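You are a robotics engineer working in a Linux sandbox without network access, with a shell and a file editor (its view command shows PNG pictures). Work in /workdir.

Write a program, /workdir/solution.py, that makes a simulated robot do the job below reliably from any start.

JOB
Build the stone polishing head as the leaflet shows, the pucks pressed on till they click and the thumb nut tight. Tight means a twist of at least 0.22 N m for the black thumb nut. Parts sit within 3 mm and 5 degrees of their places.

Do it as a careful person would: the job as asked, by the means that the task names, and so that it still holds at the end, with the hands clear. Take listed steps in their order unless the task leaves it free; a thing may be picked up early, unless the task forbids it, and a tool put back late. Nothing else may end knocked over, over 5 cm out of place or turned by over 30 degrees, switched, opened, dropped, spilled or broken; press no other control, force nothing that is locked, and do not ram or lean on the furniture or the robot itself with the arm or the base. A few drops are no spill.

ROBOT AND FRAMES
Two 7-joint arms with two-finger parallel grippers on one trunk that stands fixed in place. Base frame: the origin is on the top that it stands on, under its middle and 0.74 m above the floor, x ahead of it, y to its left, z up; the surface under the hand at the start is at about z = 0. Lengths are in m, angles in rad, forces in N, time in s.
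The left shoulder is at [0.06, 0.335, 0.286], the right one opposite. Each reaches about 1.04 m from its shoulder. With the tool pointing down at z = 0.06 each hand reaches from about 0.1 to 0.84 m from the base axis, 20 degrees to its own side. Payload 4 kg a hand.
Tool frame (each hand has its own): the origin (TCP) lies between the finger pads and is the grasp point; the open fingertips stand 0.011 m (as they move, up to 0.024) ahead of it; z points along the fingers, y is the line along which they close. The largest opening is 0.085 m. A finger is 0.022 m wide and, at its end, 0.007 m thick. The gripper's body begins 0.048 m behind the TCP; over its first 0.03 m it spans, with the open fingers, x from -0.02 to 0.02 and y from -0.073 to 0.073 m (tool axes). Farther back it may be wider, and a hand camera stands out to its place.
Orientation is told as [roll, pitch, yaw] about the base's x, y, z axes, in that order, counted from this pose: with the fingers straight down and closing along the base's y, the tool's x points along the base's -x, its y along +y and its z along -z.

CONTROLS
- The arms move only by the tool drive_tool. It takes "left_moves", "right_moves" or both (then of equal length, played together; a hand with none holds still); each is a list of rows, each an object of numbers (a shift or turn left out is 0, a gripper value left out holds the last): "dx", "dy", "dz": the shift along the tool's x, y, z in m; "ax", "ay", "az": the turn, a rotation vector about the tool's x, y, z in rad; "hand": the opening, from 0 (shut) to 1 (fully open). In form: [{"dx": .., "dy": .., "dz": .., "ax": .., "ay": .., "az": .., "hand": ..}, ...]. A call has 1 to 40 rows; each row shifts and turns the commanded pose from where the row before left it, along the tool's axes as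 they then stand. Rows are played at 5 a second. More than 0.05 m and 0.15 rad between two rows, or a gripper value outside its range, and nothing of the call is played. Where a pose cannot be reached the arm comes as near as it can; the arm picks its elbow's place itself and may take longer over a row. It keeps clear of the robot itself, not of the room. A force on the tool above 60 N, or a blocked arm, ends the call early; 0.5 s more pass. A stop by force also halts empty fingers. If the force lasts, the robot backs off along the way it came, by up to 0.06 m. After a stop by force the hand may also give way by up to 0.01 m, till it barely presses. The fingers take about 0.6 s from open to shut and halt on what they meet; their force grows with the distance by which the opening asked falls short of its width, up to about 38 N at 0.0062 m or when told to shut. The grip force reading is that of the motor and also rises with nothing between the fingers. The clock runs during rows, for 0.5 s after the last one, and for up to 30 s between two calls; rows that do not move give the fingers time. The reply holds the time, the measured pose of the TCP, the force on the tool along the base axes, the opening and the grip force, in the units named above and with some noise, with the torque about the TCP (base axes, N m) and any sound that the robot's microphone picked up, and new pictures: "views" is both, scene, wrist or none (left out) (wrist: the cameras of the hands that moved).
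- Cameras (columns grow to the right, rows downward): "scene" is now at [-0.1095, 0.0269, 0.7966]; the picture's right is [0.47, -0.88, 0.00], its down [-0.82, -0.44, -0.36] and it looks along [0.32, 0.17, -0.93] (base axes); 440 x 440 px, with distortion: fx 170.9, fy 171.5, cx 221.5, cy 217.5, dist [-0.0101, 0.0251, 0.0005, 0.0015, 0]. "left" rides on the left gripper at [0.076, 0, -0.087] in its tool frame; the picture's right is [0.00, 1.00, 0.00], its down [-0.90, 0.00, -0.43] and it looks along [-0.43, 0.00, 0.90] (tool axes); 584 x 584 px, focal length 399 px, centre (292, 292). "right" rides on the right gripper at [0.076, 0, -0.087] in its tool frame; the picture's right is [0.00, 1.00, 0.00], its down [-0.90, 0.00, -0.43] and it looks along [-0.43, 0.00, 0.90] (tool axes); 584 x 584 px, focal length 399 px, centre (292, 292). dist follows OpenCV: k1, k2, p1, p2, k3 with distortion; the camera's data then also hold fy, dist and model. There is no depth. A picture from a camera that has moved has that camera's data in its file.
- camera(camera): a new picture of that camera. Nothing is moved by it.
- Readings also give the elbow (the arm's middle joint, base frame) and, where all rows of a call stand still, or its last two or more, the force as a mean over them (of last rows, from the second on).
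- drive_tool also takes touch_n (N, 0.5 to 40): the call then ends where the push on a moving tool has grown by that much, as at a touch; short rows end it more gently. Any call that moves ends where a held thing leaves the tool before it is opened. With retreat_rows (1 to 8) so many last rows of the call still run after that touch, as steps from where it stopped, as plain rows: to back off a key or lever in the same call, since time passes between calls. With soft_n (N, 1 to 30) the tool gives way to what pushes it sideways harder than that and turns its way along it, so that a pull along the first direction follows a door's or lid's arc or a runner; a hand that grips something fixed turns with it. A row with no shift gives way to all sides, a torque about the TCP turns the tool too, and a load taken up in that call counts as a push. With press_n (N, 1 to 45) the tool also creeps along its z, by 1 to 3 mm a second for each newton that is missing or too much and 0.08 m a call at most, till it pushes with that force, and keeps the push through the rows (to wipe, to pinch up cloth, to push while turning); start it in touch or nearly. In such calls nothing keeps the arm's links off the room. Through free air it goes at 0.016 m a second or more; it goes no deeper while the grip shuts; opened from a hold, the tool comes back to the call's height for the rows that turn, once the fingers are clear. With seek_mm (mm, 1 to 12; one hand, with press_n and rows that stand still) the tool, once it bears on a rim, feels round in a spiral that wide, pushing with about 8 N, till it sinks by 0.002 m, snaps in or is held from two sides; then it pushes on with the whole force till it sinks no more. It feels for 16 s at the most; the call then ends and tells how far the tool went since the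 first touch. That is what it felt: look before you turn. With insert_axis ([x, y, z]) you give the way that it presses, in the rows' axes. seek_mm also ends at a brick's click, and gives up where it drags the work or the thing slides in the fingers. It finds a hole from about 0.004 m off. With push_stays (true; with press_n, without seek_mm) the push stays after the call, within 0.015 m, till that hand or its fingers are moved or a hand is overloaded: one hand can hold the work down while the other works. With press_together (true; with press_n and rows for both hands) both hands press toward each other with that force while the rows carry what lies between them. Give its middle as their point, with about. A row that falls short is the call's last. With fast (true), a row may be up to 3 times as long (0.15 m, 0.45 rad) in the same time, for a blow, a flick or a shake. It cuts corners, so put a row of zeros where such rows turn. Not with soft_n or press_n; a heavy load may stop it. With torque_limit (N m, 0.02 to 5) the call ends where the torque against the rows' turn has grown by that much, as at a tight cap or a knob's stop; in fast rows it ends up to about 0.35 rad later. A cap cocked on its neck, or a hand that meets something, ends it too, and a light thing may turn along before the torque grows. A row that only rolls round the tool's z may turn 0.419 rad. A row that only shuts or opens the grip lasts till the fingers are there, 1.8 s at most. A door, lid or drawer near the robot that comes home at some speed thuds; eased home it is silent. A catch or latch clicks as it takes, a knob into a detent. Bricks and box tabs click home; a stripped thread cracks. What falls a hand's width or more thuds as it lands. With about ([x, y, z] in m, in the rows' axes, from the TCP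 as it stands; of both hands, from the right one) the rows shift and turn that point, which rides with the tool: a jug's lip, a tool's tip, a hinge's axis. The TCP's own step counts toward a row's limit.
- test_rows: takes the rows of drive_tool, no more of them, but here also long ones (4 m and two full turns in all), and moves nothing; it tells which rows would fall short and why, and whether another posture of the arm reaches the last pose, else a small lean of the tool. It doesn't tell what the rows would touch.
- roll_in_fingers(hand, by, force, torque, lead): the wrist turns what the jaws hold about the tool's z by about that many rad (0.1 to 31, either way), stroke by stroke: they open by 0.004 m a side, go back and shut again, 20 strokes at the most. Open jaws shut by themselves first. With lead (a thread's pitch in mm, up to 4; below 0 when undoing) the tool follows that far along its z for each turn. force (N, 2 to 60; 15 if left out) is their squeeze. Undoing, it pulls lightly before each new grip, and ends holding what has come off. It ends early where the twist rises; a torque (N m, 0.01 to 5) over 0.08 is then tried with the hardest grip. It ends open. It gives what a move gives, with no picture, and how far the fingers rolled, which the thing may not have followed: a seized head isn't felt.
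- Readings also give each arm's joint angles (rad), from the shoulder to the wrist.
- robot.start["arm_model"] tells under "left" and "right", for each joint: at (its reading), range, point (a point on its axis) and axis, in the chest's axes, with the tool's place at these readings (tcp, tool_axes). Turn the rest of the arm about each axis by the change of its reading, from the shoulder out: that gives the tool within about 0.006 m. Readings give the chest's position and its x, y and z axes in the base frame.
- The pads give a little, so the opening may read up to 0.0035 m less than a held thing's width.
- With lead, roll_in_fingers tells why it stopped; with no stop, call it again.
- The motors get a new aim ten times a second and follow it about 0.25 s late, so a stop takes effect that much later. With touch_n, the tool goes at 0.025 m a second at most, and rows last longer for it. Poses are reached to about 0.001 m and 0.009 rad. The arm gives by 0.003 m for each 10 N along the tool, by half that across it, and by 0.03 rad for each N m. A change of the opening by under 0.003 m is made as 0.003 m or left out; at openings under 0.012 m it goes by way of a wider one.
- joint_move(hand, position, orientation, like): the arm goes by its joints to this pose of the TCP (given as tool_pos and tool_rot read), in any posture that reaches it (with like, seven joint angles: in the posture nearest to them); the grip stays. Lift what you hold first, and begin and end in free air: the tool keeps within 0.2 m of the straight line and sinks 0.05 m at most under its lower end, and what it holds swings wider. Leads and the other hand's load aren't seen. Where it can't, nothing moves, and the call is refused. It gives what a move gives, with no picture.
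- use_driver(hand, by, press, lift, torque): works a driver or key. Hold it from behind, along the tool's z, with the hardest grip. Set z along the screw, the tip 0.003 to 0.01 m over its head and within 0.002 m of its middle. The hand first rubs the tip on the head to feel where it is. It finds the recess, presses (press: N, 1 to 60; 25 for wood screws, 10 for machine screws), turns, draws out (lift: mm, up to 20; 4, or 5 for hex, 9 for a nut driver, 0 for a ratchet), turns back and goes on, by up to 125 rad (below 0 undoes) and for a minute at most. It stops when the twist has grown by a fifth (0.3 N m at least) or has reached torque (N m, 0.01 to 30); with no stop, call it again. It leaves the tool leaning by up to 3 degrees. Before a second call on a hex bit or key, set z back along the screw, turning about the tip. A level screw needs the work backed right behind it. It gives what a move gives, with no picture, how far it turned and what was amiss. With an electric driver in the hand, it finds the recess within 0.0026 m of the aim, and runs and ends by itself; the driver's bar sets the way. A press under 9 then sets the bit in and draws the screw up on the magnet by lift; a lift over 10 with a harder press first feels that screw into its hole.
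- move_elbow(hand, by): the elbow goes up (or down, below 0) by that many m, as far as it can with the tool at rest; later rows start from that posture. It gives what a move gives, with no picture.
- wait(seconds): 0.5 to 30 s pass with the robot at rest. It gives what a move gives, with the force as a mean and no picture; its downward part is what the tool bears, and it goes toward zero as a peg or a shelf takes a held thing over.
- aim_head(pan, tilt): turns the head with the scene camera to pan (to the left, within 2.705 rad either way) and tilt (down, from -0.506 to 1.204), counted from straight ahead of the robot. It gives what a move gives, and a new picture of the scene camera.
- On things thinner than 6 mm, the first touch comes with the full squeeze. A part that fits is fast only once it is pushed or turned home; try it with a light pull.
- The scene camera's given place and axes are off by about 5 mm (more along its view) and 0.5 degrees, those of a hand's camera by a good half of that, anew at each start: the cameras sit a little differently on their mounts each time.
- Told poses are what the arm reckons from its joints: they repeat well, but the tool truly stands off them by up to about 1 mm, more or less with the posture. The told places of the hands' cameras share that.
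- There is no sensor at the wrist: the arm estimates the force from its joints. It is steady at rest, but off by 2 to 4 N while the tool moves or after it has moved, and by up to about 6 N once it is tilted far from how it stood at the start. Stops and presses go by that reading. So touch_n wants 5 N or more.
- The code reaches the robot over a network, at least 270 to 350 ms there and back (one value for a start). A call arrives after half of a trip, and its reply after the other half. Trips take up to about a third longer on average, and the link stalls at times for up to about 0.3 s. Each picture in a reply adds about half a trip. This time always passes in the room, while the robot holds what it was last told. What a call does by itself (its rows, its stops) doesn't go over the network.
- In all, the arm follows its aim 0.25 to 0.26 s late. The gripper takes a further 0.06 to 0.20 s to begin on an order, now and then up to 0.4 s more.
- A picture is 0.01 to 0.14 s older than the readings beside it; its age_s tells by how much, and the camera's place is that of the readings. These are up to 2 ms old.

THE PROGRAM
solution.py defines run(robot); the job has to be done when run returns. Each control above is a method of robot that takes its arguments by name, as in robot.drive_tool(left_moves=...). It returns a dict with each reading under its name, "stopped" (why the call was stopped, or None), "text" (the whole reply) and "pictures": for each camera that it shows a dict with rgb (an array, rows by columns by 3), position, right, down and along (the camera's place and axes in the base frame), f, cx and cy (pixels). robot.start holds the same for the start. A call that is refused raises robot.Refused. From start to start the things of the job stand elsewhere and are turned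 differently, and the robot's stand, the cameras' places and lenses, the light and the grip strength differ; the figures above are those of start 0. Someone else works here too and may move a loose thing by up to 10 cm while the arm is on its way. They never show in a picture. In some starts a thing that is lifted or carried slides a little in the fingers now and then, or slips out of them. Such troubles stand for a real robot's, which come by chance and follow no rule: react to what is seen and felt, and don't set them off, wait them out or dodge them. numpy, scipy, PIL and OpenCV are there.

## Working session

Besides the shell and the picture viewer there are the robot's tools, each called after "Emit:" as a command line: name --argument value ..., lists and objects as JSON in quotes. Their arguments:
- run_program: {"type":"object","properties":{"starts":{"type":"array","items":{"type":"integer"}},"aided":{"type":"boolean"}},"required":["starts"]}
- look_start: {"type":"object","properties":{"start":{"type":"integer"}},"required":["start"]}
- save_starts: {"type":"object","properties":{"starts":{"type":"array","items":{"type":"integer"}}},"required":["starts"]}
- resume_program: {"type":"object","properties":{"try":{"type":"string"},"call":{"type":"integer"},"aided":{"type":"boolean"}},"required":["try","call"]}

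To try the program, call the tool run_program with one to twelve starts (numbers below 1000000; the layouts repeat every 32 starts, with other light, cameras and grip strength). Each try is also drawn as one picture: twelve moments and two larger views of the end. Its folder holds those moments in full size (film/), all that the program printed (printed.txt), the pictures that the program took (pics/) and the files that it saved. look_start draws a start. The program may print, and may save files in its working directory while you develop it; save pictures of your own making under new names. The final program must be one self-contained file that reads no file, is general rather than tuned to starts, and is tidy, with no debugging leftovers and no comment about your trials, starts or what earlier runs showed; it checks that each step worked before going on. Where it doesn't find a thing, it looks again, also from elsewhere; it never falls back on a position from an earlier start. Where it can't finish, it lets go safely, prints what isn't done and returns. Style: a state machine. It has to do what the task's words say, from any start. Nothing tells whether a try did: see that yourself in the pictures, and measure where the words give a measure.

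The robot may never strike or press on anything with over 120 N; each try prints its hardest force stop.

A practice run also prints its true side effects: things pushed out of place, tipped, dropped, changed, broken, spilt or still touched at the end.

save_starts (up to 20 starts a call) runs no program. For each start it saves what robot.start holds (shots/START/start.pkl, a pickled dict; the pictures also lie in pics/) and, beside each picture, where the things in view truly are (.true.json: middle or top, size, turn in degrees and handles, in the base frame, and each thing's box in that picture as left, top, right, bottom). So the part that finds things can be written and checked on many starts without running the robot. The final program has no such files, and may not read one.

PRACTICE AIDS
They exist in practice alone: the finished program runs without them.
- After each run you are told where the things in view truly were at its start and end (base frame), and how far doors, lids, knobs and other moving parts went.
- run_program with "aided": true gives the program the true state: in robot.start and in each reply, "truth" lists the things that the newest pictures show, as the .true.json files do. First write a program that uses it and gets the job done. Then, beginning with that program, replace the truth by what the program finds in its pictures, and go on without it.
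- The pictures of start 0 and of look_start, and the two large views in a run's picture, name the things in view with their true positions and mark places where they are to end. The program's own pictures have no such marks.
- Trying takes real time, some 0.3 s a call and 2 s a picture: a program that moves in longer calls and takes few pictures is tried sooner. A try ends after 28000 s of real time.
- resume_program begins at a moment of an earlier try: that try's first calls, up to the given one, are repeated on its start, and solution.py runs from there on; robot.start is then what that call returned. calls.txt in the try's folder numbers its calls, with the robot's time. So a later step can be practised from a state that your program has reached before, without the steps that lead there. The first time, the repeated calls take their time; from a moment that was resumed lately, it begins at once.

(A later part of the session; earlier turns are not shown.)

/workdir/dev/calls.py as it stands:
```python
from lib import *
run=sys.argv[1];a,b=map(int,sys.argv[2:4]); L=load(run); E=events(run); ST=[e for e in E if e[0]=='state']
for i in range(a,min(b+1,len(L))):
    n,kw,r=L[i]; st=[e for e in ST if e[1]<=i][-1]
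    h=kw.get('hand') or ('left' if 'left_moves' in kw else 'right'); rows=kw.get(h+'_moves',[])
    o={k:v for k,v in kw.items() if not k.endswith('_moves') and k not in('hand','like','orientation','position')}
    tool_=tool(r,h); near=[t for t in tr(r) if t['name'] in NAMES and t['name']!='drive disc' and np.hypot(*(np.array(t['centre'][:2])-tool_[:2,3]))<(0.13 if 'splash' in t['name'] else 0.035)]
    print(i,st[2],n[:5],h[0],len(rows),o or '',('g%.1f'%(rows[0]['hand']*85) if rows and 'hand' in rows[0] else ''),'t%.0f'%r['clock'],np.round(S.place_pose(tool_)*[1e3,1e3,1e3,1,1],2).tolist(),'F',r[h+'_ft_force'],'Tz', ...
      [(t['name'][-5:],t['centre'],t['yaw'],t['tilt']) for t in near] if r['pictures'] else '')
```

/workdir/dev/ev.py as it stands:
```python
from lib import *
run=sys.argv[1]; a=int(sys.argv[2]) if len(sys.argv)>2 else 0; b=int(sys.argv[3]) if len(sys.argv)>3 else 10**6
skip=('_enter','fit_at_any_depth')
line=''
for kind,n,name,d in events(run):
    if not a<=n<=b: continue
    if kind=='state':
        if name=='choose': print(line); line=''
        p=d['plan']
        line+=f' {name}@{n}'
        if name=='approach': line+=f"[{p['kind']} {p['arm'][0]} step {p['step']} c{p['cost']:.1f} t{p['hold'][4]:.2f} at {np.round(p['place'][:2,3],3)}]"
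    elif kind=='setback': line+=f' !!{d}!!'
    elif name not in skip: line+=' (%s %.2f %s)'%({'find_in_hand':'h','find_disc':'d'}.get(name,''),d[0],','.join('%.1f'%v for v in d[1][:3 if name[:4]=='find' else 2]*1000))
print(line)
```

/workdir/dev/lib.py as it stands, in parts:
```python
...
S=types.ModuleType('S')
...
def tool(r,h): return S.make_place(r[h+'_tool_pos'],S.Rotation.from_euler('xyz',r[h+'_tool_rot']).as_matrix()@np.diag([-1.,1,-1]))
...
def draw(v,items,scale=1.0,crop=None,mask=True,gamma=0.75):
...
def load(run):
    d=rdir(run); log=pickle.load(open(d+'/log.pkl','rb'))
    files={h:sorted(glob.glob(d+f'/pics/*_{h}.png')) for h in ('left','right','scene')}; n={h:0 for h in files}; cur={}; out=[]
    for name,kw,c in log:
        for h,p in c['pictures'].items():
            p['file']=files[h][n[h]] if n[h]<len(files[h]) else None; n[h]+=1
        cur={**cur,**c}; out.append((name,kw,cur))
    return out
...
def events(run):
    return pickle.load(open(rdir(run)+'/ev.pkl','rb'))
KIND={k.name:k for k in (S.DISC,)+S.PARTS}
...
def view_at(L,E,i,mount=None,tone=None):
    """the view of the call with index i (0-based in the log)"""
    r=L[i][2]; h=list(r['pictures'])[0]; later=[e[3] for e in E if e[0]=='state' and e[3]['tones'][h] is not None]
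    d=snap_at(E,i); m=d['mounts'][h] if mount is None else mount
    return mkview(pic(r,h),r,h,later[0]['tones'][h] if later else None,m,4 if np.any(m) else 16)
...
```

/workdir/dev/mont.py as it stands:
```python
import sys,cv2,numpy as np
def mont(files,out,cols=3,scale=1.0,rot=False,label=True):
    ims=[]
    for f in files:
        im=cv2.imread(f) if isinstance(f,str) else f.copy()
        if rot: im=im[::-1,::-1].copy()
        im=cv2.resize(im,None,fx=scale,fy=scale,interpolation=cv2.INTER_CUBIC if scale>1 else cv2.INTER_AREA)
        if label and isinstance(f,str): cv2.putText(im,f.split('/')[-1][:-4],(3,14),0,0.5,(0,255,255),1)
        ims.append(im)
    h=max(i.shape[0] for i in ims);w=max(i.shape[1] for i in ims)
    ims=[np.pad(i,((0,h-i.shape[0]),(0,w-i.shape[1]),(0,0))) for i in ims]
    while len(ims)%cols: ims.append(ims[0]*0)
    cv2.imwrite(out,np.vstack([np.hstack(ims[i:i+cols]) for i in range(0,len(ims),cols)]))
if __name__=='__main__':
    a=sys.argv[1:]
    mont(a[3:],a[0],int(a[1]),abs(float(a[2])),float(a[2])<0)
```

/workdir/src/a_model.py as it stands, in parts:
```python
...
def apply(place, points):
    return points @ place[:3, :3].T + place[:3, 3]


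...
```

```bash
cd /workdir/dev; python3 ev.py 14:27 196 345 | cut -c1-700; python3 calls.py 14:27 227 233 | cut -c1-330;  python3 calls.py 14:27 327 337 | cut -c1-330
```

```text
 check@196 (d 0.84 -0.2,-0.1,0.2) ( 0.54 -0.1,0.1)
 choose@197 approach@197[brush block r step 6 c0.2 t0.00 at [ 0.5   -0.022]] ( 0.80 1.3,-0.9) grasp@202 (h 0.78 -0.0,0.1,0.0) carry@207 !!stopped in row 5 (right hand): the held thing left the tool; the commanded pose is now the measured one!! recover@210 search@212
 choose@215 approach@215[brush block r step 6 c0.2 t0.00 at [0.451 0.022]] ( 0.81 1.2,-0.7) grasp@219 (h 0.89 -0.2,0.1,0.0) carry@224 align@227 (h 0.81 0.0,-0.1,-0.4) (d 0.72 -0.2,-0.1,0.4) (h 0.42 0.0,-0.1,-1.7) (h 0.65 -0.8,0.0,1.4) (d 0.67 0.4,0.2,0.4) (h 0.59 -0.0,0.1,0.1) (h 0.45 -7.9,0.2,6.8) (d 0.67 -0.2,-0.1,0.4) insert@234 !!the brush block did not go in!! recover@236 carry@236 set_down@239 (h 0.44 -0.0,0.0,1.2) (h 0.74 -2.4,-0.1,-3.8)
 choose@244 approach@244[brush block r step 7 c0.4 t0.00 at [0.45  0.023]] ( 0.76 1.5,-1.1) grasp@249 (h 0.89 -0.2,0.5,0.0) carry@254 align@260 (h 0.73 0.0,-0.0,-3.6) (d 0.74 -0.1,-0.1,0.6) (h 0.84 -0.0,-0.1,0.3) (d 0.84 -0.1,-0.0,0.7) insert@263 release@265 check@267 (d 0.74 0.0,-0.3,0.6) ( 0.68 0.1,0.4)
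 choose@268 approach@268[brush block r step 8 c0.7 t0.10 at [ 0.465 -0.301]] ( 0.79 1.7,0.5) grasp@273 !!the brush block is not between the fingers!! recover@277
 choose@279 approach@279[brush block r step 8 c0.7 t0.10 at [ 0.463 -0.3  ]] ( 0.02 -0.1,-0.2) !!the brush block is not where it was!! recover@283
 choose@285 approach@285[brush block r step 8 c0.7 t0.10 at [ 0.475 -0.222]] ( 0.81 1.5,-1.5) !!there is no room for this hold on the brush block!! recover@291
 choose@293 approach@293[brush block r step 8 c0.7 t0.10 at [ 0.432 -0.256]] ( 0.67 1.8,-0.3) grasp@297 (h 0.61 0.3,-0.3,0.0) carry@302 align@306 (h 0.74 0.0,0.1,-0.1) (d 0.72 -0.2,-0.4,0.4) (h 0.66 0.0,0.0,-0.3) (d 0.80 0.1,-0.0,0.9) insert@310 release@311 check@313 (d 0.76 -0.1,0.1,0.2) ( 0.69 -0.1,0.2)
 choose@314 approach@314[brush block r step 6 c0.7 t0.20 at [ 0.475 -0.222]] ( 0.74 2.3,-1.7) grasp@318 (h 0.68 0.2,0.1,0.0) carry@323 align@327 (h 0.76 -0.0,-0.1,-1.1) (d 0.75 0.5,0.6,0.1) (h 0.37 -0.0,-0.0,2.9) (h 0.63 -1.3,0.0,0.9) (d 0.67 -0.2,0.0,0.5) (h 0.53 0.0,-0.1,-0.1) (d 0.56 0.2,-0.1,0.5) insert@333 release@335 check@337 (d 0.74 -0.2,0.0,-0.0) ( 0.58 -1.1,0.8)
 choose@338 approach@338[washer r step 9 c1.3 t0.10 at [ 0.246 -0.178]] ( 0.63 1.7,0.9) grasp@342
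227 align drive r 1 {'views': 'wrist'}  t470 [222.9, 205.5, 93.4, 0.96, -0.0] F [0.8, 0.0, 0.4] Tz -0.1 w28.1   [('block', [0.215, 0.194, 0.078], 55.0, 1)]
228 align drive r 4   t472 [222.6, 205.2, 59.8, 0.96, -0.01] F [0.5, -0.6, 0.5] Tz 0.0 w28.1   
229 align drive r 1 {'views': 'wrist'}  t473 [222.7, 205.4, 59.9, 0.96, -0.01] F [0.8, -0.3, 0.6] Tz 0.01 w28.1   [('block', [0.215, 0.194, 0.045], 55.0, 0)]
230 align drive r 2   t474 [224.5, 207.3, 59.0, 0.96, 0.13] F [0.8, 0.0, 0.2] Tz -0.07 w28.1   
231 align drive r 2   t476 [224.6, 206.1, 58.5, 0.95, 0.12] F [-0.1, 0.7, 1.1] Tz -0.07 w28.1   
232 align drive r 1 {'views': 'wrist'}  t477 [224.5, 205.9, 58.3, 0.95, 0.12] F [-0.2, 0.5, 0.9] Tz -0.07 w28.1   [('block', [0.216, 0.194, 0.045], 55.0, 7)]
233 align drive r 2   t478 [223.8, 206.5, 58.0, 0.96, 0.12] F [0.4, -0.1, 0.8] Tz -0.03 w28.1   
327 align drive r 1 {'views': 'wrist'}  t678 [222.7, 205.4, 94.7, 0.96, 0.2] F [0.7, -0.2, 0.9] Tz -0.02 w28.1   [('block', [0.215, 0.195, 0.079], 55.0, 0)]
328 align drive r 4   t680 [223.1, 206.2, 61.7, 0.97, 0.19] F [0.3, 1.1, 0.6] Tz 0.1 w28.1   
329 align drive r 1 {'views': 'wrist'}  t681 [223.0, 206.0, 61.6, 0.97, 0.19] F [0.5, 0.9, 0.7] Tz 0.11 w28.1   [('block', [0.215, 0.196, 0.046], 55.0, 0)]
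330 align drive r 2   t682 [224.7, 207.2, 61.5, 0.96, 0.31] F [0.4, -0.3, 1.1] Tz 0.03 w28.1   
331 align drive r 2   t684 [223.4, 206.4, 61.4, 0.96, 0.31] F [0.7, -0.5, 1.5] Tz 0.11 w28.1   
332 align drive r 1 {'views': 'wrist'}  t685 [223.4, 206.5, 61.4, 0.96, 0.31] F [0.8, -0.4, 1.5] Tz 0.08 w28.1   [('block', [0.215, 0.195, 0.047], 55.0, 6)]
333 insert drive r 9 {'touch_n': 8.0}  t688 [223.4, 206.4, 53.5, 0.96, 0.31] F [-0.6, -1.1, 1.7] Tz 0.13 w28.1 stopped in row 9 (right hand): the force on the tool changed by as much as was asked; the commanded pose now l  
334 insert drive r 3 {'press_n': 12, 'seek_mm': 3, 'insert_axis': [0.3012468718562797, -0.0, 0.9535461825191301]}  t705 [223.3, 206.5, 53.1, 0.99, 0.3] F [0.0, -3.6, 9.6] Tz 0.07 w28.1   
335 release drive r 1  g35.0 t707 [223.4, 206.5, 53.2, 0.99, 0.3] F [-0.4, 0.6, 0.8] Tz 0.12 w34.7   
336 release drive r 5   t709 [221.6, 206.9, 98.3, 0.97, 0.31] F [1.2, 0.2, 1.3] Tz -0.01 w34.7   
337 check drive r 1 {'views': 'wrist'}  t710 [221.7, 206.9, 97.9, 0.97, 0.31] F [1.3, 0.2, 1.3] Tz -0.01 w34.7   [('block', [0.215, 0.194, 0.038], 57.0, 5)]
```

```bash
cd /workdir/dev; cat > hand.py <<'E'
"""hand.py run i j k ...: crops round the held part with the place measured at the grasp"""
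from lib import *
run=sys.argv[1]; L=load(run);E=events(run); ST=[e for e in E if e[0]=='state']; ims=[]
for i in map(int,sys.argv[2:]):
    r=L[i][2]; h=list(r['pictures'])[0]; v=view_at(L,E,i); d=[e for e in ST if e[2]=='carry' and e[1]<=i+1][-1][3]
    hp=tool(r,h)@d['held']; im=draw(v,[(KIND[d['plan']['kind']].shape,hp)],1.6,(S.apply(hp,np.array([0,0,0.012])),300)); cv2.putText(im,str(i),(3,16),0,0.6,(0,255,255),2); ims.append(im)
mont(ims,'m.png',3)
E
python3 hand.py 14:27 223 227 229 322 327 329
```

```text
(no output)
```

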